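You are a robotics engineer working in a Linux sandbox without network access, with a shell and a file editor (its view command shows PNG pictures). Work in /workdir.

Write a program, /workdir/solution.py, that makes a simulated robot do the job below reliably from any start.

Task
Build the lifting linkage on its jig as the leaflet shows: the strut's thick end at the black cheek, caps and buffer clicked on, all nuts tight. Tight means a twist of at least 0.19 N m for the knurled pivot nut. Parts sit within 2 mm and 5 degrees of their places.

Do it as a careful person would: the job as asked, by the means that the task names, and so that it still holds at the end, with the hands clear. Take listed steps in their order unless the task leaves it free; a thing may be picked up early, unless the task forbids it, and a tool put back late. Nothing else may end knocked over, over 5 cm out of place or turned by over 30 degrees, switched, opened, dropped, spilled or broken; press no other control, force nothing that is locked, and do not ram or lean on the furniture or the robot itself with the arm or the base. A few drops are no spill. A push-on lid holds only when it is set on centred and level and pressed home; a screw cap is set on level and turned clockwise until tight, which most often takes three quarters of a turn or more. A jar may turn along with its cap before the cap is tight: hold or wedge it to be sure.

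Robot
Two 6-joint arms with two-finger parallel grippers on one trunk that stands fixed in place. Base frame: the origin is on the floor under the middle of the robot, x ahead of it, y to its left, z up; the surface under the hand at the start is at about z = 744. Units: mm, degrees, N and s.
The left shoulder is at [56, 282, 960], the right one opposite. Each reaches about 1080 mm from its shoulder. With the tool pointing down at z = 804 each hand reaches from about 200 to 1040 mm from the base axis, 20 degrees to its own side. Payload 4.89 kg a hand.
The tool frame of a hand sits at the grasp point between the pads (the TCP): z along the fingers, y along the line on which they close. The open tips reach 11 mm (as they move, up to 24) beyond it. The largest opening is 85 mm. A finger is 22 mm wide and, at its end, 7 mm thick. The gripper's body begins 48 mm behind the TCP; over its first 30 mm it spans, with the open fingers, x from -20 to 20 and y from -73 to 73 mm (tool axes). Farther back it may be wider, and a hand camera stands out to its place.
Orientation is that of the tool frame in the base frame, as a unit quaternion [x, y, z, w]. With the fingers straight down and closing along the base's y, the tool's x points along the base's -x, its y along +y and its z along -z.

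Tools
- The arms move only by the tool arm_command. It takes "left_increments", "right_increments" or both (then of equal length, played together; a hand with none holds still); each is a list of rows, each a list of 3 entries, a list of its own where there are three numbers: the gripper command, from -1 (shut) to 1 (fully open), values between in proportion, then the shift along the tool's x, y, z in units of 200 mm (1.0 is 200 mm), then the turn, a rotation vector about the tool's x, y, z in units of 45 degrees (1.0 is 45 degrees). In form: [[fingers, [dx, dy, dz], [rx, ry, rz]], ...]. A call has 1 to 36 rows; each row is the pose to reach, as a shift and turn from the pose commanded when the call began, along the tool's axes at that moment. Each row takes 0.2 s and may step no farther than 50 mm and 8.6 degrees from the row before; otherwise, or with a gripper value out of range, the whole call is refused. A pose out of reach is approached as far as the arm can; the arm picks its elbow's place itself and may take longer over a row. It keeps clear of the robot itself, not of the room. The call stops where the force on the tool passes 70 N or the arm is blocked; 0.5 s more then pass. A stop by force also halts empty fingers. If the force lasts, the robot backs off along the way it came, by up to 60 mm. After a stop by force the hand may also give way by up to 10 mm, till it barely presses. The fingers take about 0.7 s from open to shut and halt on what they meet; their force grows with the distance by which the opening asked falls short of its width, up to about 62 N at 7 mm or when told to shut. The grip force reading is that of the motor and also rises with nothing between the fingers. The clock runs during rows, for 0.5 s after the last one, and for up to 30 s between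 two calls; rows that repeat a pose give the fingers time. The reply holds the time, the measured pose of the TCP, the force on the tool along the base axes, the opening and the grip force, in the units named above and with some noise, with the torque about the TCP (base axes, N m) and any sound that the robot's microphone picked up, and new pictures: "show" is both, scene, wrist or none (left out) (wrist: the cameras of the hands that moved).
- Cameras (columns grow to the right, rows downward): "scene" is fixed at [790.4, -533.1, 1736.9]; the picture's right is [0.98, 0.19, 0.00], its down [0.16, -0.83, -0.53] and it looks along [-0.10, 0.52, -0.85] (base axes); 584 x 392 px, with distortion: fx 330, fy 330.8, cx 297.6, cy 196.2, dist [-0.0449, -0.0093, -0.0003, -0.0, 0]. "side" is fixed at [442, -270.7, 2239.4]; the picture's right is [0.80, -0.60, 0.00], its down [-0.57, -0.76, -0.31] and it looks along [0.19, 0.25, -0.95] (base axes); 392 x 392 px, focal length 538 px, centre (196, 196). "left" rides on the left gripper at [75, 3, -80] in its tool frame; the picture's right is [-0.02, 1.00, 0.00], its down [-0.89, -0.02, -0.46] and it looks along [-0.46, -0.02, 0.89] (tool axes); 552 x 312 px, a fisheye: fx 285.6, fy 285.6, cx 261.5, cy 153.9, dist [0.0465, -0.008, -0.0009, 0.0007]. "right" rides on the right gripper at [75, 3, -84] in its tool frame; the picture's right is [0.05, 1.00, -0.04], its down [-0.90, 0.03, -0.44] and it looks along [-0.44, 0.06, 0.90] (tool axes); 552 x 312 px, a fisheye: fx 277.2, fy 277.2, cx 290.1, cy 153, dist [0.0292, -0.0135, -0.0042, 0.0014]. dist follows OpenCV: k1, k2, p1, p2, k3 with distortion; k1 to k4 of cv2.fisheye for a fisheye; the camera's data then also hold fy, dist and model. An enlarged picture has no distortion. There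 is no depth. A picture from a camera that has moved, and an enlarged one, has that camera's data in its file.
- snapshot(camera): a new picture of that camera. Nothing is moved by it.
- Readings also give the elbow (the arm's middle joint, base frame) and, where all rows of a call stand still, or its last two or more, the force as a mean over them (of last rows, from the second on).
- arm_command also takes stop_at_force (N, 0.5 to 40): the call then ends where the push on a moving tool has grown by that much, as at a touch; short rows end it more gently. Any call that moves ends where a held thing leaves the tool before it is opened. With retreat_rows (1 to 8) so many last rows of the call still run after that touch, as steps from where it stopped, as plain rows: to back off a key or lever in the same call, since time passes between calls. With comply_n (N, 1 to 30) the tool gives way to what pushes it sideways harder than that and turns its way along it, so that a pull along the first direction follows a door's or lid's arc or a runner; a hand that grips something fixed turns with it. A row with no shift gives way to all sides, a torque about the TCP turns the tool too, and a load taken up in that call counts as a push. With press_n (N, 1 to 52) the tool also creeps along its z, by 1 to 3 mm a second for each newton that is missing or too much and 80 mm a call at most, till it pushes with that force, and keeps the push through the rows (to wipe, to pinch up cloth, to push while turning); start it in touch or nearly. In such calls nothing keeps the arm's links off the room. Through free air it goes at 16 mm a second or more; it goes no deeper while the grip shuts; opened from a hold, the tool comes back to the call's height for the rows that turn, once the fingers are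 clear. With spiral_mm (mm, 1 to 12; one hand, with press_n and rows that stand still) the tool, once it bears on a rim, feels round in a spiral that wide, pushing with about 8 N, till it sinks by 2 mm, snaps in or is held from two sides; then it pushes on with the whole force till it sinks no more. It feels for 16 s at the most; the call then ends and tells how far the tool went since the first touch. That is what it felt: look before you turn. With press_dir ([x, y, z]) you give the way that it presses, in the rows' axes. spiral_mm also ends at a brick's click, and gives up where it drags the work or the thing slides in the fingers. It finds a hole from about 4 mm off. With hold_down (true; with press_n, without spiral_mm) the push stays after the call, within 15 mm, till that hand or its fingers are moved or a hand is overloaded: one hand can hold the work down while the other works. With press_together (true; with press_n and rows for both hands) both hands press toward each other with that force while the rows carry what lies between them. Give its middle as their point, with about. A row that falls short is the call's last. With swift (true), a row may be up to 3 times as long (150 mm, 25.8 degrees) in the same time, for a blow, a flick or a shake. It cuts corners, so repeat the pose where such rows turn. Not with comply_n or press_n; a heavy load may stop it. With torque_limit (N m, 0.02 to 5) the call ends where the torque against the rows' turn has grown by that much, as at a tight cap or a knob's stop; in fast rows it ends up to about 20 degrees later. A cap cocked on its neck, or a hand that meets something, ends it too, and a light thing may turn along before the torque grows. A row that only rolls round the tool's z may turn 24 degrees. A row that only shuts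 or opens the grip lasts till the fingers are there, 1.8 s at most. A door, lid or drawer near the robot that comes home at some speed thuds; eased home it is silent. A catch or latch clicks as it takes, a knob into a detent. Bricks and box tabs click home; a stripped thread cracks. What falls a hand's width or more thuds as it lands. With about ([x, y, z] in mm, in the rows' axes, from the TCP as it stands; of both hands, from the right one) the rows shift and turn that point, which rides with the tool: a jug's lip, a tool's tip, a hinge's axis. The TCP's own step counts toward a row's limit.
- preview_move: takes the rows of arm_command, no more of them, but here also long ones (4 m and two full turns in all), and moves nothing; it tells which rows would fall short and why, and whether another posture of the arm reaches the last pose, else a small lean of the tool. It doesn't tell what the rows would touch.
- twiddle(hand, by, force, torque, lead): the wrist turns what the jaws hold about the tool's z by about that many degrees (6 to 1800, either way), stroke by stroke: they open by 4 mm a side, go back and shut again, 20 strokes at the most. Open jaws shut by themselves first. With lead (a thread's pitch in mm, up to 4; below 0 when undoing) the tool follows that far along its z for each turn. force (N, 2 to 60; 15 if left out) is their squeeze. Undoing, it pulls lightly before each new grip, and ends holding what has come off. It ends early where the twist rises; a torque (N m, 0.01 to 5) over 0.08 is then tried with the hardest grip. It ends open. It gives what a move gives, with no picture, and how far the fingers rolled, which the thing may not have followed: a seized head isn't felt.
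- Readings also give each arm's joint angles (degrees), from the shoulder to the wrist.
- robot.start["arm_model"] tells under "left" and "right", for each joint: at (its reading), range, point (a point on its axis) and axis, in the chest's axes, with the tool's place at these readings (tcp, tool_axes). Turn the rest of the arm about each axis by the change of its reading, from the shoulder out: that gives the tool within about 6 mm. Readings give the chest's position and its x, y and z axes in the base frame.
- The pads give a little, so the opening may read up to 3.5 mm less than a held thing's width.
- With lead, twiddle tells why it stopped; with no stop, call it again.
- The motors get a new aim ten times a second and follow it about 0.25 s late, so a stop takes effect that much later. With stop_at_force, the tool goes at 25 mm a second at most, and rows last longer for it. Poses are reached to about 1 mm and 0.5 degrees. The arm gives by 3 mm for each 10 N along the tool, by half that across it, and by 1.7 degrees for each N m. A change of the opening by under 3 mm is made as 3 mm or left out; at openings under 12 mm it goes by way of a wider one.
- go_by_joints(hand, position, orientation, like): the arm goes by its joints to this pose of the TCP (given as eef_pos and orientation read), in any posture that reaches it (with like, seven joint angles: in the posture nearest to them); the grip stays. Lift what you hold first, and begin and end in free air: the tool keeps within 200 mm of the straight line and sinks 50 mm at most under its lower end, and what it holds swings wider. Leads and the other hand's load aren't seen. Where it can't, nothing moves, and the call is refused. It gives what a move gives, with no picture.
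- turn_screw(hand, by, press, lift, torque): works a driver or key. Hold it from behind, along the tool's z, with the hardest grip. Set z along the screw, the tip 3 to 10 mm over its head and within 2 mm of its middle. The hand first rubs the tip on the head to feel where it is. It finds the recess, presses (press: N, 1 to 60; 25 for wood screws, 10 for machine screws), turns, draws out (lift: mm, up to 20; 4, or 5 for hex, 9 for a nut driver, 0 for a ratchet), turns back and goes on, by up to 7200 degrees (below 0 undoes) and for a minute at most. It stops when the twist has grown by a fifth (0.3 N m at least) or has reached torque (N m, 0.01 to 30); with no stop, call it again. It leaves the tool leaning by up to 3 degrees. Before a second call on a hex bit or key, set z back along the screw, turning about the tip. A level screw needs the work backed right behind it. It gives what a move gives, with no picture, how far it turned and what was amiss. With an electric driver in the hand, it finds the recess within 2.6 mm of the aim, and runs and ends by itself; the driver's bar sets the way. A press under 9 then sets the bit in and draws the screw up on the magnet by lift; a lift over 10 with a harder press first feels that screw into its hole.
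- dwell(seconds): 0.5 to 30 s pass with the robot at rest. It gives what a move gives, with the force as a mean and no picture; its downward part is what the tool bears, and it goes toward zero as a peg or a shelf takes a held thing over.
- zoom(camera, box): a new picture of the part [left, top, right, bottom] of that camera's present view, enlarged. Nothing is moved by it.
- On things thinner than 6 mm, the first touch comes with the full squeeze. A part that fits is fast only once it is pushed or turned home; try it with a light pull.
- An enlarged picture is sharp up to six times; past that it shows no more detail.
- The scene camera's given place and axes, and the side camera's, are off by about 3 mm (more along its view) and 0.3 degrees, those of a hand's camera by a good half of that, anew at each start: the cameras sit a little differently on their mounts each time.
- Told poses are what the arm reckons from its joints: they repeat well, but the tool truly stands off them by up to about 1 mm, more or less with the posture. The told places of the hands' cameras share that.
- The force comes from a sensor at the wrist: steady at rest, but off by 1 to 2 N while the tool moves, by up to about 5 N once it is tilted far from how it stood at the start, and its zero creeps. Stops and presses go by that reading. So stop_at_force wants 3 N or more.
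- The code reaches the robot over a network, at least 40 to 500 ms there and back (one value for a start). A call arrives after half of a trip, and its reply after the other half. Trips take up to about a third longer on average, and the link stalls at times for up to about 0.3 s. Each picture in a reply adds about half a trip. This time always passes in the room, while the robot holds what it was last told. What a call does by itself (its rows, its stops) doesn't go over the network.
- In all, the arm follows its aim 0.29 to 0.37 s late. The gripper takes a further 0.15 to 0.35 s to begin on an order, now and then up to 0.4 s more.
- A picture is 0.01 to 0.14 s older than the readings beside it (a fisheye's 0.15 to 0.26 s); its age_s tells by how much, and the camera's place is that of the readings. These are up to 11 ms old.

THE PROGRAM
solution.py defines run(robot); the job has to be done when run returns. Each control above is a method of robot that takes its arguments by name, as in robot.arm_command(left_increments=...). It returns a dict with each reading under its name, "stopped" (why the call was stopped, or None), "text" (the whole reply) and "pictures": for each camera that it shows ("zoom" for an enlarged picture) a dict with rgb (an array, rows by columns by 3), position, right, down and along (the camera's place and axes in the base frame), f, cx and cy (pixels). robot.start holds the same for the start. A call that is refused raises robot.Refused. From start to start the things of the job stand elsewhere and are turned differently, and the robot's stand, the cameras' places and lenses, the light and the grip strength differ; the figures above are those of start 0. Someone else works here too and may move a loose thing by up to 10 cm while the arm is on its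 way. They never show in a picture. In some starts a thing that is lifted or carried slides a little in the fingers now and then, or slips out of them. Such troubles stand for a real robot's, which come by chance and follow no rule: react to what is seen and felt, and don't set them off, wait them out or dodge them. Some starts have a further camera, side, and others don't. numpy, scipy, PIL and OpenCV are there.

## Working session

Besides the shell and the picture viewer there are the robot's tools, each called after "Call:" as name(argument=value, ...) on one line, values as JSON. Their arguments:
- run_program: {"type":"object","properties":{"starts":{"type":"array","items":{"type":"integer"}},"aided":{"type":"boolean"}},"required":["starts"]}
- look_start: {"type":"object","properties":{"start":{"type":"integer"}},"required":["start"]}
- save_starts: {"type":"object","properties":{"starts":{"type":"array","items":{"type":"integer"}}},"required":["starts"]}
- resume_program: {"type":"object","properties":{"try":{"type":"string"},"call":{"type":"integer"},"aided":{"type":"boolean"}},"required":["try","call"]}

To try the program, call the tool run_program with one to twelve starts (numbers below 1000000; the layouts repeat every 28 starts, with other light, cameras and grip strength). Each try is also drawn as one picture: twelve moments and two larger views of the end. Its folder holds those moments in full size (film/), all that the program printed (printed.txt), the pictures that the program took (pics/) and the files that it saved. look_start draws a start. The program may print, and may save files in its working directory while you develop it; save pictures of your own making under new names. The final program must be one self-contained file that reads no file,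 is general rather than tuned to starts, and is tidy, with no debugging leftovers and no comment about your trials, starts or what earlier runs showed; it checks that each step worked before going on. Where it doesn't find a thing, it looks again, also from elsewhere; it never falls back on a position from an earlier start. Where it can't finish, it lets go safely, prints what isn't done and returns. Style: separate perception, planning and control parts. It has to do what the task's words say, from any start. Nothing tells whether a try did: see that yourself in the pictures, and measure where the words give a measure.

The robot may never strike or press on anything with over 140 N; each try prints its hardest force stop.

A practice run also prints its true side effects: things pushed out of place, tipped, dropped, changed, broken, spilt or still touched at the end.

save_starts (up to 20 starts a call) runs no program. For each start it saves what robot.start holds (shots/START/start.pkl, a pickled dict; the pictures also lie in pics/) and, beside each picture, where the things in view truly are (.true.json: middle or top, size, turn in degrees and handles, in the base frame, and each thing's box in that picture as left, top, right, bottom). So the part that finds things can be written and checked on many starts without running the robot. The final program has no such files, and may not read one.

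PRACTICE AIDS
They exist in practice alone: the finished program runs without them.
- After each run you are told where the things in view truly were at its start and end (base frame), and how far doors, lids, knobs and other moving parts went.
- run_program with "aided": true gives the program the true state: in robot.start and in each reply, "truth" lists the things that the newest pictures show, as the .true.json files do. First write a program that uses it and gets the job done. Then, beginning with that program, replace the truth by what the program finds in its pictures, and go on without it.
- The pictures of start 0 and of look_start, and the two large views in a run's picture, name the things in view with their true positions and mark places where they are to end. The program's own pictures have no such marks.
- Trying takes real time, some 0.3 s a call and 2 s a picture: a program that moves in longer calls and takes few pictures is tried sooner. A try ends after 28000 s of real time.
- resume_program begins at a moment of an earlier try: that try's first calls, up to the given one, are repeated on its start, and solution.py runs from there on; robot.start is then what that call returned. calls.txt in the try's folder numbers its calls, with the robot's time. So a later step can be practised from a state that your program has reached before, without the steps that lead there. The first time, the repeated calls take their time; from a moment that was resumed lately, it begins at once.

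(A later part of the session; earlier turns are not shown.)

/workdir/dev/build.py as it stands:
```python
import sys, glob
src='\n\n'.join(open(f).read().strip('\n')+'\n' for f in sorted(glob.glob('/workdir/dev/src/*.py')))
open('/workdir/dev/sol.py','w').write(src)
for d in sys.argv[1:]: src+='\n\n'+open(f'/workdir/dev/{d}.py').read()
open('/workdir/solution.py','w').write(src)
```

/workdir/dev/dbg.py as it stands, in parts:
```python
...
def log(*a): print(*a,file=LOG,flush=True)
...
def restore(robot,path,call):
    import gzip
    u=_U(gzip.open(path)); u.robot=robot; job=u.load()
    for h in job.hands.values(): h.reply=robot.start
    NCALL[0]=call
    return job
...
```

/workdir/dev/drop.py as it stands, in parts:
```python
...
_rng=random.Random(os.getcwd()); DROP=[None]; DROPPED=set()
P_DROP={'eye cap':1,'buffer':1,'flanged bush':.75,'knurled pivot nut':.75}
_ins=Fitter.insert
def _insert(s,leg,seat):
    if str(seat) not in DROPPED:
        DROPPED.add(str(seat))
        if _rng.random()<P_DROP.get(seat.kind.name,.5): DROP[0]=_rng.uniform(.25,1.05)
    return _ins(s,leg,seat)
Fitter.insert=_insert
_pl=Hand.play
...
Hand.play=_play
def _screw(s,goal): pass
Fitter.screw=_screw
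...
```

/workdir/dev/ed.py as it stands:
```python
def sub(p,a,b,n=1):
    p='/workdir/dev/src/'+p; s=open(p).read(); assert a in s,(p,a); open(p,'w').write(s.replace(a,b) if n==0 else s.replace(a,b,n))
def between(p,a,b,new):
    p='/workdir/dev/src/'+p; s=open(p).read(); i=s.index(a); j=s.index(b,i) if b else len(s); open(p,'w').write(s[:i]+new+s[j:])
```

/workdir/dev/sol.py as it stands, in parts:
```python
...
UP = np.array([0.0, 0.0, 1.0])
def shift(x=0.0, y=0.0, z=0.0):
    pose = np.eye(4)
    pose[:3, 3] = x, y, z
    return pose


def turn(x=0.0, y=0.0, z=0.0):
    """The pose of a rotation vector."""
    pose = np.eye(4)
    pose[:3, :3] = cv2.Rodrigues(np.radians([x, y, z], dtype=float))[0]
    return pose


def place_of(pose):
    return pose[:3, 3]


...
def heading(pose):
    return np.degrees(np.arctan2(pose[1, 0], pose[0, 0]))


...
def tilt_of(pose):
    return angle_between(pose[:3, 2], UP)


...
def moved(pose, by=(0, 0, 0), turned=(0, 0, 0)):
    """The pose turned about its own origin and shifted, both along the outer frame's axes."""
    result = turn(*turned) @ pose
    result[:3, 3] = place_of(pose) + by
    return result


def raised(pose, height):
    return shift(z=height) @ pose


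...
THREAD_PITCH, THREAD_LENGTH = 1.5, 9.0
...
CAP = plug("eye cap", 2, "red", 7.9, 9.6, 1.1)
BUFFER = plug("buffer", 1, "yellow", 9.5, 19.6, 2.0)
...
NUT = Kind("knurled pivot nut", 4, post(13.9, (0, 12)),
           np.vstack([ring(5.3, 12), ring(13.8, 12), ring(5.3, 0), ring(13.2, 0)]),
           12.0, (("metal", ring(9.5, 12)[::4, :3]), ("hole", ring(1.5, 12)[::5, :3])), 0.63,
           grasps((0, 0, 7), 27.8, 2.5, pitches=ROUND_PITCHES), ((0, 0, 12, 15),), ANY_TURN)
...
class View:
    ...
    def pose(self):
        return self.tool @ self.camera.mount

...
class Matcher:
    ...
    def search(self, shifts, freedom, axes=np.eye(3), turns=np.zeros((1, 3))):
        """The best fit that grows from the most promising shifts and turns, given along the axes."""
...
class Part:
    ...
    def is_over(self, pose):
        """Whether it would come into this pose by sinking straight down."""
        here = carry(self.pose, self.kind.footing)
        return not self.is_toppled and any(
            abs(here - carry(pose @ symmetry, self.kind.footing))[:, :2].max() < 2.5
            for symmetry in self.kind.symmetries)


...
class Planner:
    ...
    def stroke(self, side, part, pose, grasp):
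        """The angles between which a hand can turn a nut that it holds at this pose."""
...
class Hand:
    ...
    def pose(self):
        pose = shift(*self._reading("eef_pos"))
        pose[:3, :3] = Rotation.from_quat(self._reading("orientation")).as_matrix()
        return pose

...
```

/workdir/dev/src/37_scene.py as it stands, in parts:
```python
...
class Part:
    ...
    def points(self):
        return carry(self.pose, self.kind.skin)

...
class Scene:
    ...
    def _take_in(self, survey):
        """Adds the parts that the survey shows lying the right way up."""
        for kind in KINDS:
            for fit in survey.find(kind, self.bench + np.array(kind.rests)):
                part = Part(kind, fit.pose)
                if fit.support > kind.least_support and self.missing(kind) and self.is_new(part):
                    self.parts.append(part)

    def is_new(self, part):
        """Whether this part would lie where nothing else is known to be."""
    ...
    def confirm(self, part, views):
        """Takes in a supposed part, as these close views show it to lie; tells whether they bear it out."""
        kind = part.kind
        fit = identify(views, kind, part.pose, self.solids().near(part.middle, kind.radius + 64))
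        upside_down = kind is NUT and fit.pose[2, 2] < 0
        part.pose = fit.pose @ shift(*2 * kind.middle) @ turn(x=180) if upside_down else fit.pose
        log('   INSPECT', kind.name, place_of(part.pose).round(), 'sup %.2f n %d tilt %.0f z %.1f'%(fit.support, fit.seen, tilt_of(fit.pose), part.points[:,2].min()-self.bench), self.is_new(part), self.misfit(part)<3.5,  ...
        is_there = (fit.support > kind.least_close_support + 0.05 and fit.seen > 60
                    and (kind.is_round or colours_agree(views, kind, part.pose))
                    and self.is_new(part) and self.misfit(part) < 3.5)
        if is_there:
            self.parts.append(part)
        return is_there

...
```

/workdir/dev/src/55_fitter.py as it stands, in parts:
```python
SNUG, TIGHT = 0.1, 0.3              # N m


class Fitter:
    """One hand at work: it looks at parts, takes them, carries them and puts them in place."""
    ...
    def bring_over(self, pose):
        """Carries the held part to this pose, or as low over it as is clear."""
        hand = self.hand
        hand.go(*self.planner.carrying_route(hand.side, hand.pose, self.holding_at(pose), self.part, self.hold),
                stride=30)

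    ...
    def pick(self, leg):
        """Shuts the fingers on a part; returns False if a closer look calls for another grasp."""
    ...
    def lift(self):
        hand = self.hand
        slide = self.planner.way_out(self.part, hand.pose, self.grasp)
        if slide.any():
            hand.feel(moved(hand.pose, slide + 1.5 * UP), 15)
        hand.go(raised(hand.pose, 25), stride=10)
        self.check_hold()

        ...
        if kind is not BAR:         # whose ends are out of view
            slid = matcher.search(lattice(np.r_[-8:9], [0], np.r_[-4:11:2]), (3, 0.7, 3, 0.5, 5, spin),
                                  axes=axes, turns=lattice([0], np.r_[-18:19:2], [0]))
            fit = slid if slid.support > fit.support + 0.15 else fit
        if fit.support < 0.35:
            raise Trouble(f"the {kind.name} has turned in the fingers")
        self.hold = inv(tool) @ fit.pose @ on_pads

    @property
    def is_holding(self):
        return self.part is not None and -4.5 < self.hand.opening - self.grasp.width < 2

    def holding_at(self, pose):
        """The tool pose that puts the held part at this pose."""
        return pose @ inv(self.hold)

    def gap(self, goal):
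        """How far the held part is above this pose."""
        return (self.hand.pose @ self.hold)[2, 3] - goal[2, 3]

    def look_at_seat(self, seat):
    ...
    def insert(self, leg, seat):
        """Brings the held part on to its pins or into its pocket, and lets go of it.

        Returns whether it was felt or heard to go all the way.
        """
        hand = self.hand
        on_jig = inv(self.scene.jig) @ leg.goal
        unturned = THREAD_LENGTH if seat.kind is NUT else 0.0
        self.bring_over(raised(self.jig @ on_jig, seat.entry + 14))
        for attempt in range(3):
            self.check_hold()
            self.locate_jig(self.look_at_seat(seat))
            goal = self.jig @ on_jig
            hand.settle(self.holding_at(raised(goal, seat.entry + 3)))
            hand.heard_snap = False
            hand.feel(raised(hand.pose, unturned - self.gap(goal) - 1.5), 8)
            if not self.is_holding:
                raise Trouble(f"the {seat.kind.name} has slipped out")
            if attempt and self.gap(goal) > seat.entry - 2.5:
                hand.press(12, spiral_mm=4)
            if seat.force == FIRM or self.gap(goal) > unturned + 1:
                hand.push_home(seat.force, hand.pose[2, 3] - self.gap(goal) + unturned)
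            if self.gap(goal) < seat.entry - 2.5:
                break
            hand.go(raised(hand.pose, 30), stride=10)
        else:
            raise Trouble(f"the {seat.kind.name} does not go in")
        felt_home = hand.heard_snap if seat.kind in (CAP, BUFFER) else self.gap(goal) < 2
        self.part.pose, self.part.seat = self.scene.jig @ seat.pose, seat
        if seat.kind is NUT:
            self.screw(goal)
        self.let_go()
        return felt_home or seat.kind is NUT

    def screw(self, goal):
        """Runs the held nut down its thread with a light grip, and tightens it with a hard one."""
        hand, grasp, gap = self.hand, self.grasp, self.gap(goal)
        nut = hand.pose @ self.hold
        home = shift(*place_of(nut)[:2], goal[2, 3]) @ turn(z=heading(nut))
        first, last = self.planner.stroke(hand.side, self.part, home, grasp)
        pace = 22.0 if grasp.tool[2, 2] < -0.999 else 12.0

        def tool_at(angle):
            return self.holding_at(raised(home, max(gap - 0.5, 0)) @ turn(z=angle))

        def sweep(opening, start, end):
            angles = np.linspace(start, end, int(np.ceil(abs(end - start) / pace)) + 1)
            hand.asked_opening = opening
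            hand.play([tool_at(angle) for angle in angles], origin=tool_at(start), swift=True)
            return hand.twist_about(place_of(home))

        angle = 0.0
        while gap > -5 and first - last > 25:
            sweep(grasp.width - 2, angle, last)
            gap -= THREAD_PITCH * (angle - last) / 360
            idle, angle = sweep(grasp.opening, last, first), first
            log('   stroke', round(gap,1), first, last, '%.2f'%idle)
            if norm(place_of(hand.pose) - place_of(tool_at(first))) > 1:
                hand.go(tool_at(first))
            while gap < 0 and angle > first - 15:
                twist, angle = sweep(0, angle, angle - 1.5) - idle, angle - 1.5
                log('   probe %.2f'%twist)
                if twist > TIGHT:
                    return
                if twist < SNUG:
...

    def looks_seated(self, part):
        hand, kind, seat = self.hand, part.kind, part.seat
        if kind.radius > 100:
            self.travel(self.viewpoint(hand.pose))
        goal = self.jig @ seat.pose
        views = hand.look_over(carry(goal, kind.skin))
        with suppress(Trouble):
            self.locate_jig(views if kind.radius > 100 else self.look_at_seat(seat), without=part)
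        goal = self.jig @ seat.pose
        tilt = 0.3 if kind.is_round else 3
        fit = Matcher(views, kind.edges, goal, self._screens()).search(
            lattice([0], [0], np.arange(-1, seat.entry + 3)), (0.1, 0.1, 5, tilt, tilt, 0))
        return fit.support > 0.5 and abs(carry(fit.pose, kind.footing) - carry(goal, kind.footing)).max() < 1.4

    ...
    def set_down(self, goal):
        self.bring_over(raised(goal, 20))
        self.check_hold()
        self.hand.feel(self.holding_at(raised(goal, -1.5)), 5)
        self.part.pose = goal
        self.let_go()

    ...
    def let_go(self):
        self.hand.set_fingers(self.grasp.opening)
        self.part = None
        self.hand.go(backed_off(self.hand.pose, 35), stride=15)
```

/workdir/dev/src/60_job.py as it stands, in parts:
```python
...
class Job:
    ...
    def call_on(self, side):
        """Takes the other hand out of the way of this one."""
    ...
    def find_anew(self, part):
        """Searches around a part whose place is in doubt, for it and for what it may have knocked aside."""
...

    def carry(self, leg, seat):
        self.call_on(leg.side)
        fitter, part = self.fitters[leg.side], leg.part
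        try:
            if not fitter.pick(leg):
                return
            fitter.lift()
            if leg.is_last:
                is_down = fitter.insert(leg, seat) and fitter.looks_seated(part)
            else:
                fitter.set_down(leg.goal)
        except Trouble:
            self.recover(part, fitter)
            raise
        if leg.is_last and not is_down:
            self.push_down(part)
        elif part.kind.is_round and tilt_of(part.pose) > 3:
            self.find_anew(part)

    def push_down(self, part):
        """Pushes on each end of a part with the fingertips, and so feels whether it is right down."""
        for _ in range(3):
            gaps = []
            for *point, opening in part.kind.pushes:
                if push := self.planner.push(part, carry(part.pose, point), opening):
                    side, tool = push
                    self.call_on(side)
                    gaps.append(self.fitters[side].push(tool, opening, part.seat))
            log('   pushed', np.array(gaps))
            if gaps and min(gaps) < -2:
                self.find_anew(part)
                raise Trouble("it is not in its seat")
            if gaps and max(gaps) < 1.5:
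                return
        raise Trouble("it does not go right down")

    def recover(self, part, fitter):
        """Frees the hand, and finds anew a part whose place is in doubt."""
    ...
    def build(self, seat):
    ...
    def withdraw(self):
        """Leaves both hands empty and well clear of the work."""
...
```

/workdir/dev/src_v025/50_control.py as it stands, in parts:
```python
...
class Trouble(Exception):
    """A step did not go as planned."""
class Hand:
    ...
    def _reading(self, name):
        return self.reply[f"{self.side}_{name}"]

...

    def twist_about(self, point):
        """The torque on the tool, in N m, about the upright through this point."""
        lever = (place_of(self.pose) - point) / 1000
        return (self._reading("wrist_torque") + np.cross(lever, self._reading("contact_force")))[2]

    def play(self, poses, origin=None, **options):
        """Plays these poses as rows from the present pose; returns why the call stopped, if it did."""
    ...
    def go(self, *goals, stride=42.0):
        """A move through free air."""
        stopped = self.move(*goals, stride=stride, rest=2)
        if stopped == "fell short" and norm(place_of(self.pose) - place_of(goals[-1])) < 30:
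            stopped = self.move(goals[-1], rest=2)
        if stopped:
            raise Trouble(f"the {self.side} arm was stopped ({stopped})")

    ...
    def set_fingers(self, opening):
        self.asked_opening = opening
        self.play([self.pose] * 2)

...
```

```bash
cd /workdir && sed -E 's/ arm l rows//; s/ t [0-9.]+ r[0-9]+ p \[[^]]*\]//; s/\{.swift.: 1.0\}/sw/' runs/028_start37/log.txt | grep -v "== step" | cut -c1-230
```

```text
== start twist 0.00 [{}]
  #480 2  F [0.0, 0.8, 0.6] M [-0.11, 0.02, 0.0] o 35.2 0.2 
  #481 3  F [0.0, 0.7, 0.6] M [-0.1, 0.02, -0.01] o 35.2 0.0 
  #482 2  F [-2.7, 0.5, 0.3] M [-0.06, 0.08, 0.0] o 28.1 32.5 
== shut twist -0.00 [{}]
  #484 2 sw F [-0.2, -0.2, 0.1] M [0.04, 0.0, 0.18] o 28.1 33.0 
  #485 2 sw F [0.0, 0.6, 0.7] M [-0.08, 0.03, 0.16] o 28.1 32.5 
  #486 2 sw F [0.0, 0.2, 0.4] M [-0.02, 0.01, 0.14] o 27.6 32.8 
  #487 2 sw F [0.1, 0.3, 0.8] M [-0.03, -0.01, 0.06] o 27.6 32.4 
  #488 2 sw F [-0.2, 0.4, 0.2] M [-0.04, -0.03, 0.08] o 27.6 33.1 
  #489 2 sw F [-0.2, 0.5, 0.8] M [-0.07, -0.03, 0.1] o 27.6 32.8 
  #490 2 sw F [0.0, -0.1, 0.7] M [0.02, -0.04, 0.2] o 27.6 32.5 
  #491 2 sw F [0.6, 0.3, 0.5] M [-0.06, 0.05, 0.26] o 27.6 33.4 
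  #492 2 sw F [-0.2, -0.4, 0.7] M [0.03, -0.09, 0.26] o 27.6 32.8 
  #493 2 sw F [0.6, -0.6, 0.7] M [0.08, -0.03, 0.19] o 28.1 32.4 
  #494 2 sw F [0.5, 0.0, 0.2] M [-0.06, -0.05, 0.1] o 27.6 33.2 
  #495 2 sw F [4.4, -2.1, 0.4] M [-0.05, -0.08, 0.29] o 28.1 32.5 
  #496 2 sw F [3.8, -3.5, 0.2] M [0.04, 0.06, 0.21] o 28.1 33.0 
  #498 2  F [0.4, 0.0, 0.2] M [0.0, 0.09, 0.0] o 35.2 0.2 
  #499 10  F [-0.7, -0.1, 0.6] M [0.01, -0.06, -0.01] o 35.2 0.1 
  #500 2  F [-2.2, -0.1, 0.5] M [0.03, -0.05, -0.01] o 28.1 33.2 
  #501 10 {'torque_limit': 0.2} F [0.3, 0.8, 1.9] M [-0.06, -0.05, -0.21] o 27.6 33.2 stopped in row 8 (left hand): the torque grew by the amount asked; the commanded pose is now the measured one
== limit 0.2 2 stopped in row 8 (left hand): the torque grew by the amount asked; the commanded pose is now the measured one twist -0.21 [{}]
  #503 2  F [-0.5, 0.5, 1.1] M [-0.07, -0.04, 0.0] o 34.4 0.0 
  #504 4  F [-0.4, -0.2, 0.2] M [0.03, -0.03, 0.0] o 34.4 0.0 
  #505 2  F [-1.8, 0.6, 0.1] M [-0.05, 0.01, 0.01] o 28.1 32.6 
  #506 10 {'torque_limit': 0.25} F [0.3, -0.1, 1.0] M [0.01, 0.04, -0.12] o 27.6 32.4 stopped in row 9 (left hand): the torque grew by the amount asked; the commanded pose is now the measured one
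== limit 0.25 2 stopped in row 9 (left hand): the torque grew by the amount asked; the commanded pose is now the measured one twist -0.12 [{}]
  #508 2  F [0.0, 0.2, 0.9] M [-0.02, 0.02, 0.01] o 34.4 0.1 
  #509 4  F [0.2, 0.4, 0.6] M [-0.06, 0.06, -0.01] o 34.4 0.1 
  #510 2  F [-1.4, 0.3, 0.7] M [-0.04, 0.09, -0.01] o 28.1 32.2 
  #511 10 {'torque_limit': 0.3} F [0.1, 0.1, 0.3] M [0.0, 0.01, -0.11] o 27.6 32.4 stopped in row 10 (left hand): the torque grew by the amount asked; the commanded pose is now the measured one
== limit 0.3 2 stopped in row 10 (left hand): the torque grew by the amount asked; the commanded pose is now the measured one twist -0.11 [{}]
  #513 2  F [-0.4, 0.1, 0.2] M [-0.02, -0.03, 0.0] o 34.4 0.0 
  #514 5  F [0.2, 0.0, 0.2] M [-0.02, 0.05, 0.0] o 34.4 0.0 
  #515 2  F [-0.8, -0.1, 0.5] M [0.0, 0.05, -0.01] o 28.1 33.0 
  #516 10 {'torque_limit': 0.3} F [0.1, -0.5, 0.8] M [0.02, -0.02, -0.11] o 27.6 32.6 stopped in row 5 (left hand): the torque grew by the amount asked; the commanded pose is now the measured one
== limit 0.3 6 stopped in row 5 (left hand): the torque grew by the amount asked; the commanded pose is now the measured one twist -0.11 [{}]
  #518 2  F [-0.4, -0.4, 0.6] M [0.03, -0.04, 0.0] o 34.4 0.1 
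  #519 5  F [-0.3, 0.0, 0.3] M [-0.03, -0.04, -0.01] o 34.4 0.0 
  #520 2  F [-0.3, -0.1, 0.4] M [-0.02, -0.01, -0.01] o 28.1 33.1 
  #521 10 {'torque_limit': 0.4} F [3.0, -2.5, 0.7] M [-0.13, -0.06, 0.24] o 27.6 32.6 
== limit 0.4 6 None twist 0.24 [{}]
  #523 2  F [-0.1, 0.5, 0.4] M [-0.08, 0.0, 0.02] o 34.4 0.0 
  #524 10  F [-0.3, -0.1, 0.4] M [0.01, -0.03, 0.01] o 34.4 0.0 
  #525 2  F [0.6, -0.6, 0.6] M [0.08, -0.06, 0.0] o 28.1 32.8 
  #526 2  F [8.2, 1.1, 0.2] M [0.11, -0.03, 0.02] o 28.1 33.0 
  #527 2 sw F [7.8, 1.5, 0.3] M [0.02, -0.02, 0.19] o 28.1 32.5 
  #528 2 sw F [8.2, 1.0, 0.5] M [0.09, -0.14, 0.22] o 28.1 32.4 
  #529 2 sw F [7.8, 1.0, 0.8] M [0.04, -0.18, 0.19] o 28.1 33.6 
  #530 2 sw F [7.8, 1.0, 0.6] M [-0.07, -0.13, 0.12] o 27.6 32.9 
  #531 2 sw F [8.4, 1.9, 0.1] M [0.0, -0.11, 0.08] o 27.6 32.4 
== side (0, 3, 0) twist 0.07 [{}]
  #533 2  F [-0.3, 0.2, -0.1] M [-0.04, -0.01, -0.01] o 34.8 0.1 
  #534 4  F [0.0, 0.3, 0.2] M [-0.05, 0.04, 0.0] o 34.8 0.0 
  #535 2  F [6.4, -1.7, 0.5] M [0.07, -0.15, 0.02] o 28.1 33.1 
  #536 2  F [18.4, -3.1, 0.0] M [-0.11, -0.6, 0.02] o 28.1 32.9 
  #537 2 sw F [18.6, -3.0, 0.8] M [-0.02, -0.41, 0.16] o 28.1 33.1 
  #538 2 sw F [17.8, -1.9, 1.6] M [-0.13, -0.43, 0.13] o 28.1 32.4 
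  #539 2 sw F [19.7, -3.4, 1.5] M [-0.08, -0.53, 0.11] o 28.1 32.8 
  #540 2 sw F [17.9, -1.8, 1.7] M [0.0, -0.42, 0.1] o 27.6 33.0 
  #541 2 sw F [17.9, -1.4, 2.3] M [-0.12, -0.4, 0.13] o 27.6 33.2 
== side (0, 6, 0) twist 0.10 [{}]
  #543 2  F [-0.3, -0.3, 0.3] M [0.03, -0.03, 0.02] o 34.8 0.1 
  #544 4  F [5.6, -0.3, 2.8] M [-0.1, -0.2, 0.01] o 35.6 3.0 
  #545 2  F [16.2, -0.7, 2.6] M [-0.12, -0.34, -0.03] o 28.1 32.7 
  #546 2  F [15.4, -0.1, 4.1] M [-0.11, -0.23, 0.0] o 28.1 32.9 
  #547 2 sw F [15.2, -0.8, 3.8] M [0.03, -0.33, 0.13] o 28.1 33.2 
  #548 2 sw F [14.6, 0.4, 4.1] M [-0.09, -0.38, 0.16] o 28.1 32.7 
  #549 2 sw F [15.6, 1.7, 3.4] M [0.05, -0.34, 0.15] o 28.1 33.0 
  #550 2 sw F [15.3, 1.5, 3.5] M [0.05, -0.4, 0.12] o 27.6 32.4 
  #551 2 sw F [16.0, 0.7, 3.8] M [-0.02, -0.32, 0.09] o 27.6 32.8 
== side (2, 0, 0) twist 0.10 [{}]
  #553 2  F [-0.2, 0.3, 0.5] M [-0.05, -0.01, 0.0] o 34.8 0.1 
  #554 4  F [5.8, -1.8, 1.0] M [-0.05, -0.03, -0.02] o 35.6 2.9 
  #555 twi l rows 0 {'by': 180.0, 'force': 20.0, 'torque': 0.25, 'lead': 0.01} F [-0.1, 0.7, 0.3] M [-0.12, 0.0, 0.0] o 42.4 0.1 fingers rolled: 16.0 | strokes: 2 | stopped: the twist at the wrist rose to the torque asked for
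0.89, -0.05, -0.95]
right_wrist_torque: [-0.02, -0.14, 0.0]
right_opening: 63.2
right_gripper_force: 0.1
right_joint angles: [-41.5, -17.7, 0.0, 112.4, 94.7, 90.1, -41.5]
right_elbow: [-32.1, -329.0, 1365.1]
chest position: [-0.0, -0.0, 960.1]
chest axes: [[1.0, 0.0, 0.0], [0.0, 1.0, 0.0], [0.0, 0.0, 1.0]]
fingers rolled: 16.0
strokes: 2
stopped: the twist at the wrist rose to the torque asked for
== twiddle twist -0.00 [{}]
  #557 twi l rows 0 {'by': 180.0, 'force': 20.0, 'torque': 0.4, 'lead': 0.01} F [-0.1, 0.4, 0.6] M [-0.06, -0.01, -0.01] o 41.6 0.1 fingers rolled: 180.0 | strokes: 2

right_contact_force: [-0.6, -0.3, -0.9]
right_mean force: [-0.66, -0.23, -0.86]
right_wrist_torque: [0.03, -0.08, 0.0]
right_opening: 63.2
right_gripper_force: 0.1
right_joint angles: [-41.5, -17.7, 0.0, 112.4, 94.7, 90.1, -41.5]
right_elbow: [-32.1, -329.0, 1365.1]
chest position: [-0.0, -0.0, 960.1]
chest axes: [[1.0, 0.0, 0.0], [0.0, 1.0, 0.0], [0.0, 0.0, 1.0]]
fingers rolled: 180.0
strokes: 2
== twiddle twist -0.01 [{}]
END real 571 cpu 2 mem 125
```

```bash
cd /workdir && cat > /tmp/s.py <<'EOF'
import glob,re,numpy as np
for d in sorted(glob.glob('/workdir/runs/02[137]_*')):
    L=open(d+'/log.txt').read().split('\n'); O=[];G=[];Z=[]
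    for i,l in enumerate(L):
        if l.startswith('   stroke'):
            m=re.search(r' o ([-\d.]+) ([-\d.]+)',L[i-2]); O.append(float(m[1])); G.append(float(m[2]))
            if L[i-3].startswith('   gap'):
                j=i-3
                while not L[j].startswith('  #'): j-=1
                Z.append(L[i-3].split()[1]+('s' if 'stopped' in L[j] else ''))
    if O: print(d[-11:],min(O),max(O),min(G),max(G),' '.join(Z))
EOF
python3 /tmp/s.py
```

```text
021_start10 27.3 27.9 12.5 23.3 7.97 8.60s 8.24 8.79s
021_start12 27.5 28.2 15.2 18.2 8.34s 7.89 8.38s 8.45s
021_start13 27.1 28.1 11.9 23.1 8.19
021_start18 27.5 28.1 15.1 19.6 8.55
021_start19 27.6 27.9 11.8 25.6 7.90 8.74 8.53 9.02s
/021_start2 27.3 28.1 15.0 21.2 8.87s 9.01 8.63 8.82
/021_start8 27.5 28.1 15.7 18.3 8.37 8.77s 8.15 9.30
/023_start1 27.5 28.2 14.9 19.8 7.90s 7.86s 7.84 7.75s
023_start11 27.2 28.0 11.4 26.9 9.12 8.36s 9.02 8.60s
023_start13 27.7 28.1 11.1 23.4 8.30 8.38s 8.55s 8.42s
023_start18 27.3 28.1 16.2 22.6 9.46s 9.26 9.48 8.09
/023_start4 27.3 27.9 12.7 22.4 9.15 7.74 9.01 8.11
/023_start6 27.3 27.9 17.7 24.1 8.84s 8.13 8.13 8.10
027_start30 27.6 27.9 16.0 22.8 8.91 8.93s 8.21 7.79
027_start32 27.3 27.9 13.7 20.6 8.84 8.73 7.71 7.56
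027_start33 23.9 27.9 0.0 19.7 8.97 9.97
027_start35 27.2 27.9 14.4 18.5 8.87 8.20 8.62 9.04
027_start37 27.6 28.1 17.0 20.8 8.36
027_start39 27.7 28.1 14.6 21.3 8.66 8.04 7.79 6.67
```

```bash
cd /workdir/dev && cat > /tmp/e3.py <<'EOF'
import sys; sys.path.insert(0,'/workdir/dev')
from ed import *
sub('55_fitter.py','''SNUG, TIGHT = 0.1, 0.3              # N m
''','''SNUG, TIGHT, AMPLY_TIGHT = 0.1, 0.21, 0.3                   # twists of a nut in N m, as they are read
TIGHTENING_STEPS = 16 * (1.5,) + 8 * (3,) + 8 * (9,)        # the longer ones serve pads that slip
''')
sub('55_fitter.py','''        self.part.pose, self.part.seat = self.scene.jig @ seat.pose, seat
        if seat.kind is NUT:
            self.screw(goal)
        self.let_go()
        return felt_home or seat.kind is NUT
''','''        self.part.pose, self.part.seat = self.scene.jig @ seat.pose, seat
        return felt_home
''')
sub('55_fitter.py','''into its pocket, and lets go of it.''','''into its pocket.''')
between('55_fitter.py','''    def screw(self, goal):''','''    def looks_seated''','''    def screw(self, seat):
        """Runs the held nut down its thread with a light grip, and tightens it with a hard one.

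        Returns the greatest twist, and how far the nut still is above its seat.
        """
        hand, grasp, gap = self.hand, self.grasp, self.gap(self.jig @ seat.pose)
        nut = hand.pose @ self.hold
        home = shift(*place_of(nut) - gap * UP) @ turn(z=heading(nut))
        first, last = self.planner.stroke(hand.side, self.part, home, grasp)
        pace = 22.0 if grasp.tool[2, 2] < -0.999 else 12.0

        def tool_at(angle):
            return self.holding_at(raised(home, max(gap - 0.5, 0)) @ turn(z=angle))

        def sweep(opening, start, end):
            angles = np.linspace(start, end, int(np.ceil(abs(end - start) / pace)) + 1)
            hand.asked_opening = opening
            hand.play([tool_at(angle) for angle in angles], origin=tool_at(start), swift=True)
            return hand.twist_about(place_of(home))

        angle = twist = 0.0
        while twist < TIGHT and gap > -5 and first - last > 25:
            sweep(grasp.width - 2, angle, last)
            if hand.squeeze < 5:
                break
            gap -= THREAD_PITCH * (min(angle, first) - last) / 360 if twist < SNUG else 1
            idle, angle = sweep(grasp.opening, last, first), first
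            log('   stroke', round(gap,1), first, last, '%.2f'%idle)
            if norm(place_of(hand.pose) - place_of(tool_at(first))) > 1:
                hand.go(tool_at(first))
            for step in TIGHTENING_STEPS if gap < 0 else ():
                twist, angle = max(twist, sweep(0, angle, angle - step) - idle), angle - step
                log('   probe %.2f'%twist)
                if twist > AMPLY_TIGHT or angle < (first - 11 if twist < SNUG else last + 12):
                    break
        return twist, gap

''')
sub('55_fitter.py','(min(angle, first) - last)','(angle - last)')
sub('50_control.py','''    def twist_about''','''    @property
    def squeeze(self):
        return float(self._reading("gripper_force"))

    def twist_about''')
between('60_job.py','''    def carry(self, leg, seat):''','''    def push_down''','''    def carry(self, leg, seat):
        self.call_on(leg.side)
        fitter, part = self.fitters[leg.side], leg.part
        is_on_pin = part.kind is NUT and leg.is_last and part.is_over(leg.goal)
        try:
            if not fitter.pick(leg):
                return
            if not is_on_pin:
                fitter.lift()
                is_down = fitter.insert(leg, seat) if leg.is_last else fitter.set_down(leg.goal)
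            if part.kind is NUT and leg.is_last:
                return self.screw_down(fitter, part, seat)
            fitter.let_go()
        except Trouble:
            self.recover(part, fitter)
            raise
        if leg.is_last and not (is_down and fitter.looks_seated(part)):
            self.push_down(part)
        elif part.kind.is_round and tilt_of(part.pose) > 3:
            self.find_anew(part)

''')
EOF
echo
```

```text
(no output)
```

```bash
cd /workdir/dev && cat > /tmp/e3.py <<'EOF'
import sys; sys.path.insert(0,'/workdir/dev')
from ed import *
sub('55_fitter.py','''SNUG, TIGHT = 0.1, 0.3              # N m
''','''SNUG, TIGHT, AMPLY_TIGHT = 0.1, 0.21, 0.3                   # twists of a nut, in N m
TIGHTENING_STEPS = 16 * (1.5,) + 8 * (3,) + 8 * (9,)        # the longer ones serve pads that slip
''')
sub('55_fitter.py','''        """Brings the held part on to its pins or into its pocket, and lets go of it.

        Returns whether it was felt or heard to go all the way.
        """
''','''        """Brings the held part on to its pins or into its pocket."""
''')
sub('55_fitter.py','''        self.bring_over(raised(self.jig @ on_jig''','''        self.lift()
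        self.bring_over(raised(self.jig @ on_jig''')
between('55_fitter.py','''                break
            hand.go(raised(hand.pose, 30), stride=10)''','''    def looks_seated''','''                return
            hand.go(raised(hand.pose, 30), stride=10)
        raise Trouble(f"the {seat.kind.name} does not go in")

    def put_on(self, leg, seat):
        """Puts the held part in its seat and lets go; tells whether it was felt or heard to go home."""
        self.insert(leg, seat)
        is_home = self.hand.heard_snap if seat.kind in (CAP, BUFFER) else self.gap(self.jig @ seat.pose) < 2
        self.part.pose, self.part.seat = self.scene.jig @ seat.pose, seat
        self.let_go()
        return is_home

    def screw_on(self, leg, seat):
        """Screws the held nut tight and lets go. If the fingers lose it, it stays on its pin to be taken anew."""
        nut, twist = self.part, 0.0
        if not nut.is_over(leg.goal):
            self.insert(leg, seat)
        with suppress(Trouble):
            twist = self.screw(self.jig @ seat.pose)
        nut.pose = raised(self.scene.jig @ seat.pose, np.clip(self.gap(self.jig @ seat.pose), 0, THREAD_LENGTH))
        nut.seat = seat if twist > SNUG else None
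        if SNUG < twist < TIGHT:
            print(f"The {seat} may not be tight: the pads slip on it at {twist:.2f} N m.")
        self.let_go()
        return twist > SNUG

    def screw(self, goal):
        """Runs the held nut down with a light grip and tightens it with a hard one; returns the twist."""
        hand, grasp, gap = self.hand, self.grasp, self.gap(goal)
        nut = hand.pose @ self.hold
        home = shift(*place_of(nut)[:2], goal[2, 3]) @ turn(z=heading(nut))
        first, last = self.planner.stroke(hand.side, self.part, home, grasp)
        pace = 22.0 if grasp.tool[2, 2] < -0.999 else 12.0

        def tool_at(angle):
            return self.holding_at(raised(home, max(gap - 0.5, 0)) @ turn(z=angle))

        def sweep(opening, start, end):
            nonlocal gap
            angles = np.linspace(start, end, int(np.ceil(abs(end - start) / pace)) + 1)
            hand.asked_opening = opening
            hand.play([tool_at(angle) for angle in angles], origin=tool_at(start), swift=True)
            gap -= THREAD_PITCH * max(start - end, 0) / 360
            return hand.twist_about(place_of(home))

        angle = twist = 0.0
        while twist < TIGHT and gap > -5 and first - last > 25:
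            sweep(grasp.width - 2, angle, last)
            if hand.squeeze < 5:
                break
            idle, angle = sweep(grasp.opening, last, first), first
            log('   stroke', round(gap,1), first, last, '%.2f'%idle)
            if norm(place_of(hand.pose) - place_of(tool_at(first))) > 1:
                hand.go(tool_at(first))
            for step in TIGHTENING_STEPS if gap < 0 else ():
                twist, angle = max(twist, sweep(0, angle, angle - step) - idle), angle - step
                log('   probe %.2f'%twist)
                if twist > AMPLY_TIGHT or angle < (first - 11 if twist < SNUG else last + 12):
                    break
        return twist

''')
sub('50_control.py','''    def twist_about''','''    @property
    def squeeze(self):
        return float(self._reading("gripper_force"))

    def twist_about''')
between('60_job.py','''    def carry(self, leg, seat):''','''    def push_down''','''    def carry(self, leg, seat):
        self.call_on(leg.side)
        fitter, part = self.fitters[leg.side], leg.part
        build_in = fitter.screw_on if part.kind is NUT else fitter.put_on
        try:
            if not fitter.pick(leg):
                return
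            if not leg.is_last:
                fitter.lift()
                fitter.set_down(leg.goal)
            elif build_in(leg, seat) and fitter.looks_seated(part):
                return
        except Trouble:
            self.recover(part, fitter)
            raise
        if part.seat:
            self.push_down(part)
        elif part.kind.is_round and tilt_of(part.pose) > 3:
            self.find_anew(part)

''')
sub('37_scene.py','''                    self.parts.append(part)

''','''                    self._add(part)

    def _add(self, part):
        """Adds a part, no lower than the bench lets it lie."""
        part.pose = raised(part.pose, max(self.bench - part.points[:, 2].min(), 0))
        self.parts.append(part)

''')
sub('37_scene.py','''        if is_there:
            self.parts.append(part)''','''        if is_there:
            self._add(part)''')
EOF
python3 /tmp/e3.py && python3 - <<'EOF'
import re
p='/workdir/dev/drop.py'; s=open(p).read()
s=s.replace('''_ins=Fitter.insert
def _insert(s,leg,seat):
    if str(seat) not in DROPPED:
        DROPPED.add(str(seat))
        if _rng.random()<P_DROP.get(seat.kind.name,.5): DROP[0]=_rng.uniform(.25,1.05)
    return _ins(s,leg,seat)
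Fitter.insert=_insert''','''_bo=Fitter.bring_over
def _bring(s,pose):
    fr=sys._getframe(1); seat=fr.f_locals.get('seat')
    if seat and str(seat) not in DROPPED:
        DROPPED.add(str(seat))
        if _rng.random()<P_DROP.get(seat.kind.name,.5): DROP[0]=_rng.uniform(.25,1.05)
    return _bo(s,pose)
Fitter.bring_over=_bring''').replace('def _screw(s,goal): pass','def _screw(s,goal): return .4')
open(p,'w').write(s)
EOF
cat > drv.py <<'EOF'
def go(robot):
    job=restore(robot,'/workdir/runs/027_start37/state14.pkl',CALL)
    sc=Fitter.screw; done=set()
    def screw(s,goal):
        k=len(job.todo)
        if k not in done and k in (4,2):
            done.add(k); log('INJECT lost'); s.hand.set_fingers(35); s.hand.go(raised(s.hand.pose,3)); s.hand.go(raised(s.hand.pose,9)); s.hold=shift(-2,0,11)@s.hold
        return sc(s,goal)
    Fitter.screw=screw
    while job.todo:
        job.build(job.todo[0]); job.todo.pop(0)
    job.withdraw()
EOF
C=$(grep "^SEAT 14" ../runs/027_start37/log.txt | sed -E 's/.* call ([0-9]+) .*/\1/'); echo $C; sed -i "s/,CALL)/,$C)/" drv.py; python3 build.py dbg drv
```

```text
429
```

Call:
resume_program(try="027_start37", call=429)

```text
start 37: the program ran to its end; ended at 1401 s after 295 calls; force stops 0; side effects: none; picture: runs/029_start37/film.png
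truly, at the start (base frame, mm): pinned column cheek middle [768.0, 203.0, 765.0], turned 86.0 degrees; outer column cheek middle [830.0, 295.0, 752.0], turned -86.0 degrees; flanged bush middle [660.0, -148.0, 749.0], turned -152.0 degrees; flanged bush middle [643.0, -202.0, 749.0], turned 159.0 degrees; pinned head cheek middle [856.0, -330.0, 765.0], turned -85.0 degrees; outer head cheek middle [800.0, -489.0, 752.0], turned -6.0 degrees; flanged bush middle [545.0, -396.0, 749.0], turned -16.0 degrees; flanged bush middle [573.0, -549.0, 749.0], turned 54.0 degrees; gas strut middle [594.0, -240.0, 756.0], turned -94.0 degrees; linkage bar middle [574.0, 158.0, 747.0], turned -91.0 degrees; linkage bar middle [643.0, 76.0, 747.0], turned -94.0 degrees; eye cap middle [702.0, -415.0, 741.0], turned -95.0 degrees; knurled pivot nut middle [652.0, 304.0, 742.0], turned 21.0 degrees; knurled pivot nut middle [681.0, 369.0, 742.0], turned 123.0 degrees; eye cap middle [666.0, -364.0, 741.0], turned 58.0 degrees; knurled pivot nut middle [792.0, -393.0, 742.0], turned 3.0 degrees
truly, at the end (base frame, mm): pinned column cheek middle [812.0, 52.0, 775.0], turned -93.0 degrees; outer column cheek middle [812.0, 52.0, 784.0], turned -93.0 degrees; flanged bush middle [854.0, 51.0, 767.0], turned -170.0 degrees; flanged bush middle [770.0, 54.0, 767.0], turned 142.0 degrees; pinned head cheek middle [801.0, -227.0, 775.0], turned -92.0 degrees; outer head cheek middle [801.0, -227.0, 784.0], turned -93.0 degrees; flanged bush middle [843.0, -229.0, 767.0], turned -34.0 degrees; flanged bush middle [759.0, -226.0, 767.0], turned 53.0 degrees; gas strut middle [807.0, -87.0, 765.0], turned -87.0 degrees; linkage bar middle [765.0, -86.0, 768.0], turned -92.0 degrees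; linkage bar middle [849.0, -89.0, 768.0], turned -92.0 degrees; eye cap middle [812.0, -210.0, 775.0], turned -119.0 degrees; knurled pivot nut middle [854.0, 51.0, 794.0], turned -1.0 degrees; knurled pivot nut middle [770.0, 54.0, 794.0], turned 115.0 degrees; eye cap middle [801.0, 35.0, 775.0], turned -4.0 degrees; knurled pivot nut middle [843.0, -229.0, 794.0], turned -5.0 degrees
```

```bash
cd /workdir && grep -v "^  #\|stroke\|gap\|no way" runs/029_start37/log.txt | cut -c1-130 | tr '\n' '~' | sed 's/~   probe//g' | tr '~' '\n'
```

```text
SEAT 14 knurled pivot nut on the rear column pin call 429 cpu 1 {} t= 790.1
 LEG left knurled pivot nut last cost 3.1 w 28 [652. 305. 736.] [ 0.  0. 15.] -> [853.9  51.3 787.7] [ 0. -0. -2.]
   F0 locate sup 0.63 n 77 [ 0.14 -0.22 -0.08] [-0.  0.  0.]
   F1 locate sup 0.63 n 77 [ 0.06 -0.04 -0.1 ] [-0.  0.  0.]
   F2 locate sup 0.65 n 154 [ 0.03 -0.07  0.04] [-0.  0.  0.]
   F3 locate sup 0.68 n 77 [ 0.1   0.05 -0.12] [-0.  0.  0.]
   F4 check_hold sup 0.72 n 77 [0.03 0.7  0.  ] [0.03 0.04 0.  ]
   F5 check_hold sup 0.68 n 77 [-2.44  0.6   2.96] [-0.01 -3.1   0.  ]
   F6 check_hold sup 0.71 n 74 [0.03 0.01 0.  ] [-0.   -0.06 -0.  ]
   F7 check_hold sup 0.72 n 74 [-1.33 -0.02  1.63] [-0.   -1.93  0.  ]
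   F8 check_hold sup 0.73 n 74 [0.03 0.01 0.  ] [ 0.01 -0.07 -0.  ]
   F9 check_hold sup 0.74 n 74 [-1.24 -0.04  1.51] [-0.01 -1.88  0.  ]
   F10 locate_jig sup 0.76 n 190 [-0.12 -0.41 -0.  ] [-0.    0.    0.04]
INJECT lost
 LEG left knurled pivot nut last cost 4.9 w 28 [854.  51. 797.] [ 0. -0. -2.] -> [853.9  51.3 787.7] [ 0. -0. -2.]
   F11 locate sup 0.64 n 77 [ 0.02 -0.09 -0.03] [0. 0. 0.]
   F12 locate sup 0.64 n 77 [ 0.03 -0.   -0.06] [0. 0. 0.]
   F13 locate sup 0.65 n 154 [-0.06 -0.03  0.1 ] [ 0.  0. -0.]
   F14 locate sup 0.67 n 77 [ 0.04 -0.07 -0.05] [0. 0. 0.]
   F15 check_hold sup 0.73 n 75 [0.04 0.15 0.  ] [-0.    0.02 -0.  ]
   F16 check_hold sup 0.74 n 75 [-0.73  0.16  0.93] [-0.   -0.64 -0.  ] 0.16 0.16 0.16 0.16 0.16 0.16 0.16 0.21 0.24 0.33
   F17 locate_jig sup 0.65 n 269 [-1.   -0.08  0.  ] [ 0.   -0.   -0.18]
   F18 looks_seated sup 0.57 n 69 [ 0.01 -0.01  0.37] [ 0.01  0.03 -0.  ]
SEAT 15 knurled pivot nut on the front column pin call 504 cpu 4 {'arm_command': 490, 'zoom': 12} t= 945.6
 LEG left knurled pivot nut last cost 2.3 w 28 [681. 370. 736.] [-0.  0.  0.] -> [770.   54.6 787.7] [ 0. -0. -2.]
   F19 locate sup 0.64 n 77 [-0.09 -0.55 -0.08] [-0.  0.  0.]
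   F20 locate sup 0.59 n 88 [ 0.04 -0.02 -0.09] [-0.  0.  0.]
   F21 locate sup 0.65 n 154 [ 0.08  0.03 -0.17] [-0.  0.  0.]
   F22 locate sup 0.67 n 77 [ 0.06  0.04 -0.08] [-0.  0.  0.]
   F23 check_hold sup 0.71 n 77 [-0.13  0.32  0.  ] [0.   0.07 0.  ]
   F24 check_hold sup 0.74 n 77 [-1.75  0.3   1.92] [ 0.   -1.35 -0.  ]
   F25 check_hold sup 0.71 n 74 [-0.06  0.05 -0.  ] [ 0.   -0.04  0.  ]
   F26 check_hold sup 0.73 n 74 [-1.49  0.04  1.75] [ 0.01 -1.69 -0.  ]
   F27 check_hold sup 0.72 n 74 [-0.01 -0.    0.  ] [ 0.01 -0.03  0.  ]
   F28 check_hold sup 0.74 n 74 [-1.52 -0.01  1.84] [-0.01 -1.62 -0.  ]
   F29 locate_jig sup 0.65 n 276 [ 0.67  0.5  -0.  ] [-0.    0.    0.01] 0.04 0.04 0.04 0.04 0.04 0.04 0.04 0.04 0.09 0.14 0.17 0.28 0.29 0.32
   F30 locate_jig sup 0.51 n 342 [-0.63 -0.67  0.  ] [0.   0.   0.01]
   F31 looks_seated sup 0.62 n 69 [-0.   -0.    0.49] [ 0.   -0.01 -0.  ]
SEAT 16 knurled pivot nut on the rear head pin call 570 cpu 6 {'arm_command': 881, 'zoom': 18} t= 1085.3
 LEG right knurled pivot nut last cost 2.4 w 28 [ 792. -392.  736.] [-0.  0.  0.] -> [ 842.6 -228.5  787.7] [ 0. -0. -2.]
   F32 locate sup 0.66 n 77 [-0.67  0.03  0.13] [ 0.  0. -0.]
   F33 locate sup 0.58 n 93 [-0.18  0.03  0.28] [-0.  0. -0.]
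   F34 locate sup 0.64 n 154 [-0.01  0.2  -0.25] [ 0.  0. -0.]
   F35 locate sup 0.68 n 77 [-0.14  0.1   0.03] [-0.  0. -0.]
   F36 check_hold sup 0.74 n 77 [-0.19  0.79 -0.  ] [ 0.01 -0.06 -0.  ]
   F37 check_hold sup 0.76 n 77 [-2.35  0.83  2.48] [ 0.01 -1.92 -0.  ]
   F38 check_hold sup 0.74 n 77 [-0.05  0.05 -0.  ] [ 0.02 -0.07  0.  ]
   F39 check_hold sup 0.75 n 77 [-1.72  0.11  1.93] [-0.01 -1.28 -0.  ]
   F40 check_hold sup 0.72 n 77 [-0.01  0.03  0.  ] [ 0.02 -0.03  0.  ]
   F41 check_hold sup 0.74 n 77 [-1.74  0.06  2.  ] [ 0.   -1.53 -0.  ]
   F42 locate_jig sup 0.78 n 187 [ 0.43 -0.18 -0.  ] [ 0.    0.   -0.09]
INJECT lost
 LEG right knurled pivot nut last cost 3.3 w 28 [ 843. -229.  797.] [ 0. -0. -2.] -> [ 842.6 -228.5  787.7] [ 0. -0. -2.]
   F43 locate sup 0.64 n 77 [-0.24  1.01  0.21] [ 0.  0. -0.]
   F44 locate sup 0.59 n 91 [-0.15  0.01  0.29] [ 0.  0. -0.]
   F45 locate sup 0.63 n 154 [-0.02 -0.11 -0.04] [-0.  0. -0.]
   F46 locate sup 0.69 n 77 [-0.07 -0.11  0.02] [ 0.  0. -0.]
   F47 check_hold sup 0.73 n 75 [ 0.12 -0.21  0.  ] [-0.02  0.06 -0.  ]
   F48 check_hold sup 0.73 n 75 [-2.94 -0.15  3.68] [-0.01 -2.21  0.  ] 0.23 0.23 0.23 0.23 0.23 0.23 0.23 0.23 0.23 0.23 0.23 0.25 0.33
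   F49 locate_jig sup 0.65 n 243 [-0.94 -0.5  -0.  ] [ 0.   -0.   -0.04]
   F50 looks_seated sup 0.59 n 81 [-0.01  0.01 -0.52] [-0.04  0.01  0.  ]
SEAT 17 knurled pivot nut on the front head pin call 652 cpu 8 {'arm_command': 1319, 'zoom': 27} t= 1251.6
 LEG right knurled pivot nut last cost 2.2 w 28 [ 632. -590.  736.] [0. 0. 0.] -> [ 758.7 -225.1  787.7] [ 0. -0. -2.]
   F51 locate sup 0.65 n 77 [-0.14  0.31  0.1 ] [-0. -0. -0.]
   F52 locate sup 0.61 n 84 [-0.09  0.02  0.18] [-0.  0. -0.]
   F53 locate sup 0.66 n 154 [-0.06 -0.13  0.08] [-0.  0. -0.]
   F54 locate sup 0.69 n 77 [-0.15 -0.09  0.17] [-0.  0. -0.]
   F55 check_hold sup 0.72 n 77 [-0.09  0.46  0.  ] [-0.02 -0.    0.  ]
   F56 check_hold sup 0.76 n 77 [-1.98  0.42  2.22] [ 0.01 -1.62  0.  ]
   F57 check_hold sup 0.72 n 76 [-0.04  0.03  0.  ] [-0.03 -0.01  0.  ]
   F58 check_hold sup 0.75 n 76 [-1.84  0.    2.12] [ 0.01 -1.65  0.  ]
   F59 check_hold sup 0.66 n 76 [-0.03  0.03  0.  ] [-0.01  0.04  0.  ]
   F60 check_hold sup 0.69 n 76 [-1.63  0.    1.87] [ 0.01 -1.37 -0.  ]
   F61 locate_jig sup 0.62 n 237 [ 0.54  0.61 -0.  ] [ 0.   -0.   -0.08] 0.29 0.29 0.29 0.29 0.29 0.29 0.29 0.29 0.29 0.29 0.29 0.29 0.29 0.29 0.30
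   F62 locate_jig sup 0.64 n 440 [-0.34 -0.89 -0.  ] [ 0.   -0.    0.04]
   F63 looks_seated sup 0.43 n 38 [ 0.   -0.01 -0.63] [ 0.02 -0.   -0.  ]
   pushed [-1.32]
END real 1812 cpu 10 mem 173
```

```bash
cd /workdir/dev && python3 - <<'EOF'
from ed import *
sub('60_job.py','min(gaps) < -2:','min(gaps) < -min(part.seat.entry / 3, 4):')
EOF
grep -B1 "probe 0.78" ../runs/027_start39/log.txt | head -2 | cut -c1-150; C=$(grep -B1 "probe 0.78" ../runs/027_start39/log.txt | head -1 | sed -E 's/ *#([0-9]+) .*/\1/'); cat > drv.py <<EOF
def go(robot):
    job=restore(robot,'/workdir/runs/027_start39/state14.pkl',$C)
    h=min(job.hands.values(),key=lambda h:h.pose[2,3]); T0=h.pose.copy(); c=place_of(T0); h.asked_opening=0
    def at(a): return moved(T0,(0,0,0),(0,0,-a))
    a=0
    for step in 8*(.75,)+12*(1.5,):
        h.play([at(a),at(a+step)],origin=at(a),swift=True); a+=step
    h.set_fingers(36); h.go(raised(h.pose,80))
EOF
python3 build.py dbg drv
```

```text
  #487 arm l rows 2 {'swift': 1.0} t 864.7 r8 p [809.6, 247.2, 821.0] F [-0.3, -0.6, -1.2] M [-0.02, -0.04, 0.78] o 27.7 64.6 
   probe 0.78
```

Call:
resume_program(try="027_start39", call=487)

```text
start 39: the program ran to its end; ended at 889 s after 22 calls; force stops 0; side effects: none; picture: runs/030_start39/film.png
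truly, at the start (base frame, mm): pinned column cheek middle [700.0, 358.0, 772.0], turned -65.0 degrees; outer column cheek middle [713.0, 477.0, 759.0], turned -68.0 degrees; flanged bush middle [842.0, -291.0, 756.0], turned 46.0 degrees; flanged bush middle [984.0, -70.0, 756.0], turned 64.0 degrees; pinned head cheek middle [834.0, -182.0, 772.0], turned -80.0 degrees; outer head cheek middle [936.0, -262.0, 759.0], turned 75.0 degrees; flanged bush middle [562.0, 43.0, 756.0], turned -66.0 degrees; flanged bush middle [681.0, -312.0, 756.0], turned -177.0 degrees; gas strut middle [603.0, -131.0, 763.0], turned -74.0 degrees; linkage bar middle [548.0, 292.0, 754.0], turned 99.0 degrees; linkage bar middle [666.0, 105.0, 754.0], turned -67.0 degrees; eye cap middle [840.0, -342.0, 748.0], turned 44.0 degrees; knurled pivot nut middle [618.0, 601.0, 749.0], turned 14.0 degrees; knurled pivot nut middle [689.0, -87.0, 749.0], turned -174.0 degrees; eye cap middle [747.0, -133.0, 748.0], turned 13.0 degrees; knurled pivot nut middle [756.0, -302.0, 749.0], turned -112.0 degrees
truly, at the end (base frame, mm): pinned column cheek middle [769.0, 237.0, 782.0], turned -78.0 degrees; outer column cheek middle [769.0, 237.0, 791.0], turned -78.0 degrees; flanged bush middle [871.0, -28.0, 774.0], turned 29.0 degrees; flanged bush middle [789.0, -46.0, 774.0], turned 61.0 degrees; pinned head cheek middle [830.0, -37.0, 782.0], turned -78.0 degrees; outer head cheek middle [830.0, -37.0, 791.0], turned 102.0 degrees; flanged bush middle [810.0, 245.0, 774.0], turned -69.0 degrees; flanged bush middle [728.0, 228.0, 774.0], turned -164.0 degrees; gas strut middle [799.0, 100.0, 772.0], turned -73.0 degrees; linkage bar middle [759.0, 91.0, 775.0], turned 103.0 degrees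; linkage bar middle [841.0, 108.0, 775.0], turned -77.0 degrees; eye cap middle [836.0, -17.0, 781.0], turned -4.0 degrees; knurled pivot nut middle [618.0, 601.0, 749.0], turned 14.0 degrees; knurled pivot nut middle [689.0, -87.0, 749.0], turned -174.0 degrees; eye cap middle [763.0, 217.0, 781.0], turned -80.0 degrees; knurled pivot nut middle [756.0, -302.0, 749.0], turned -112.0 degrees
```

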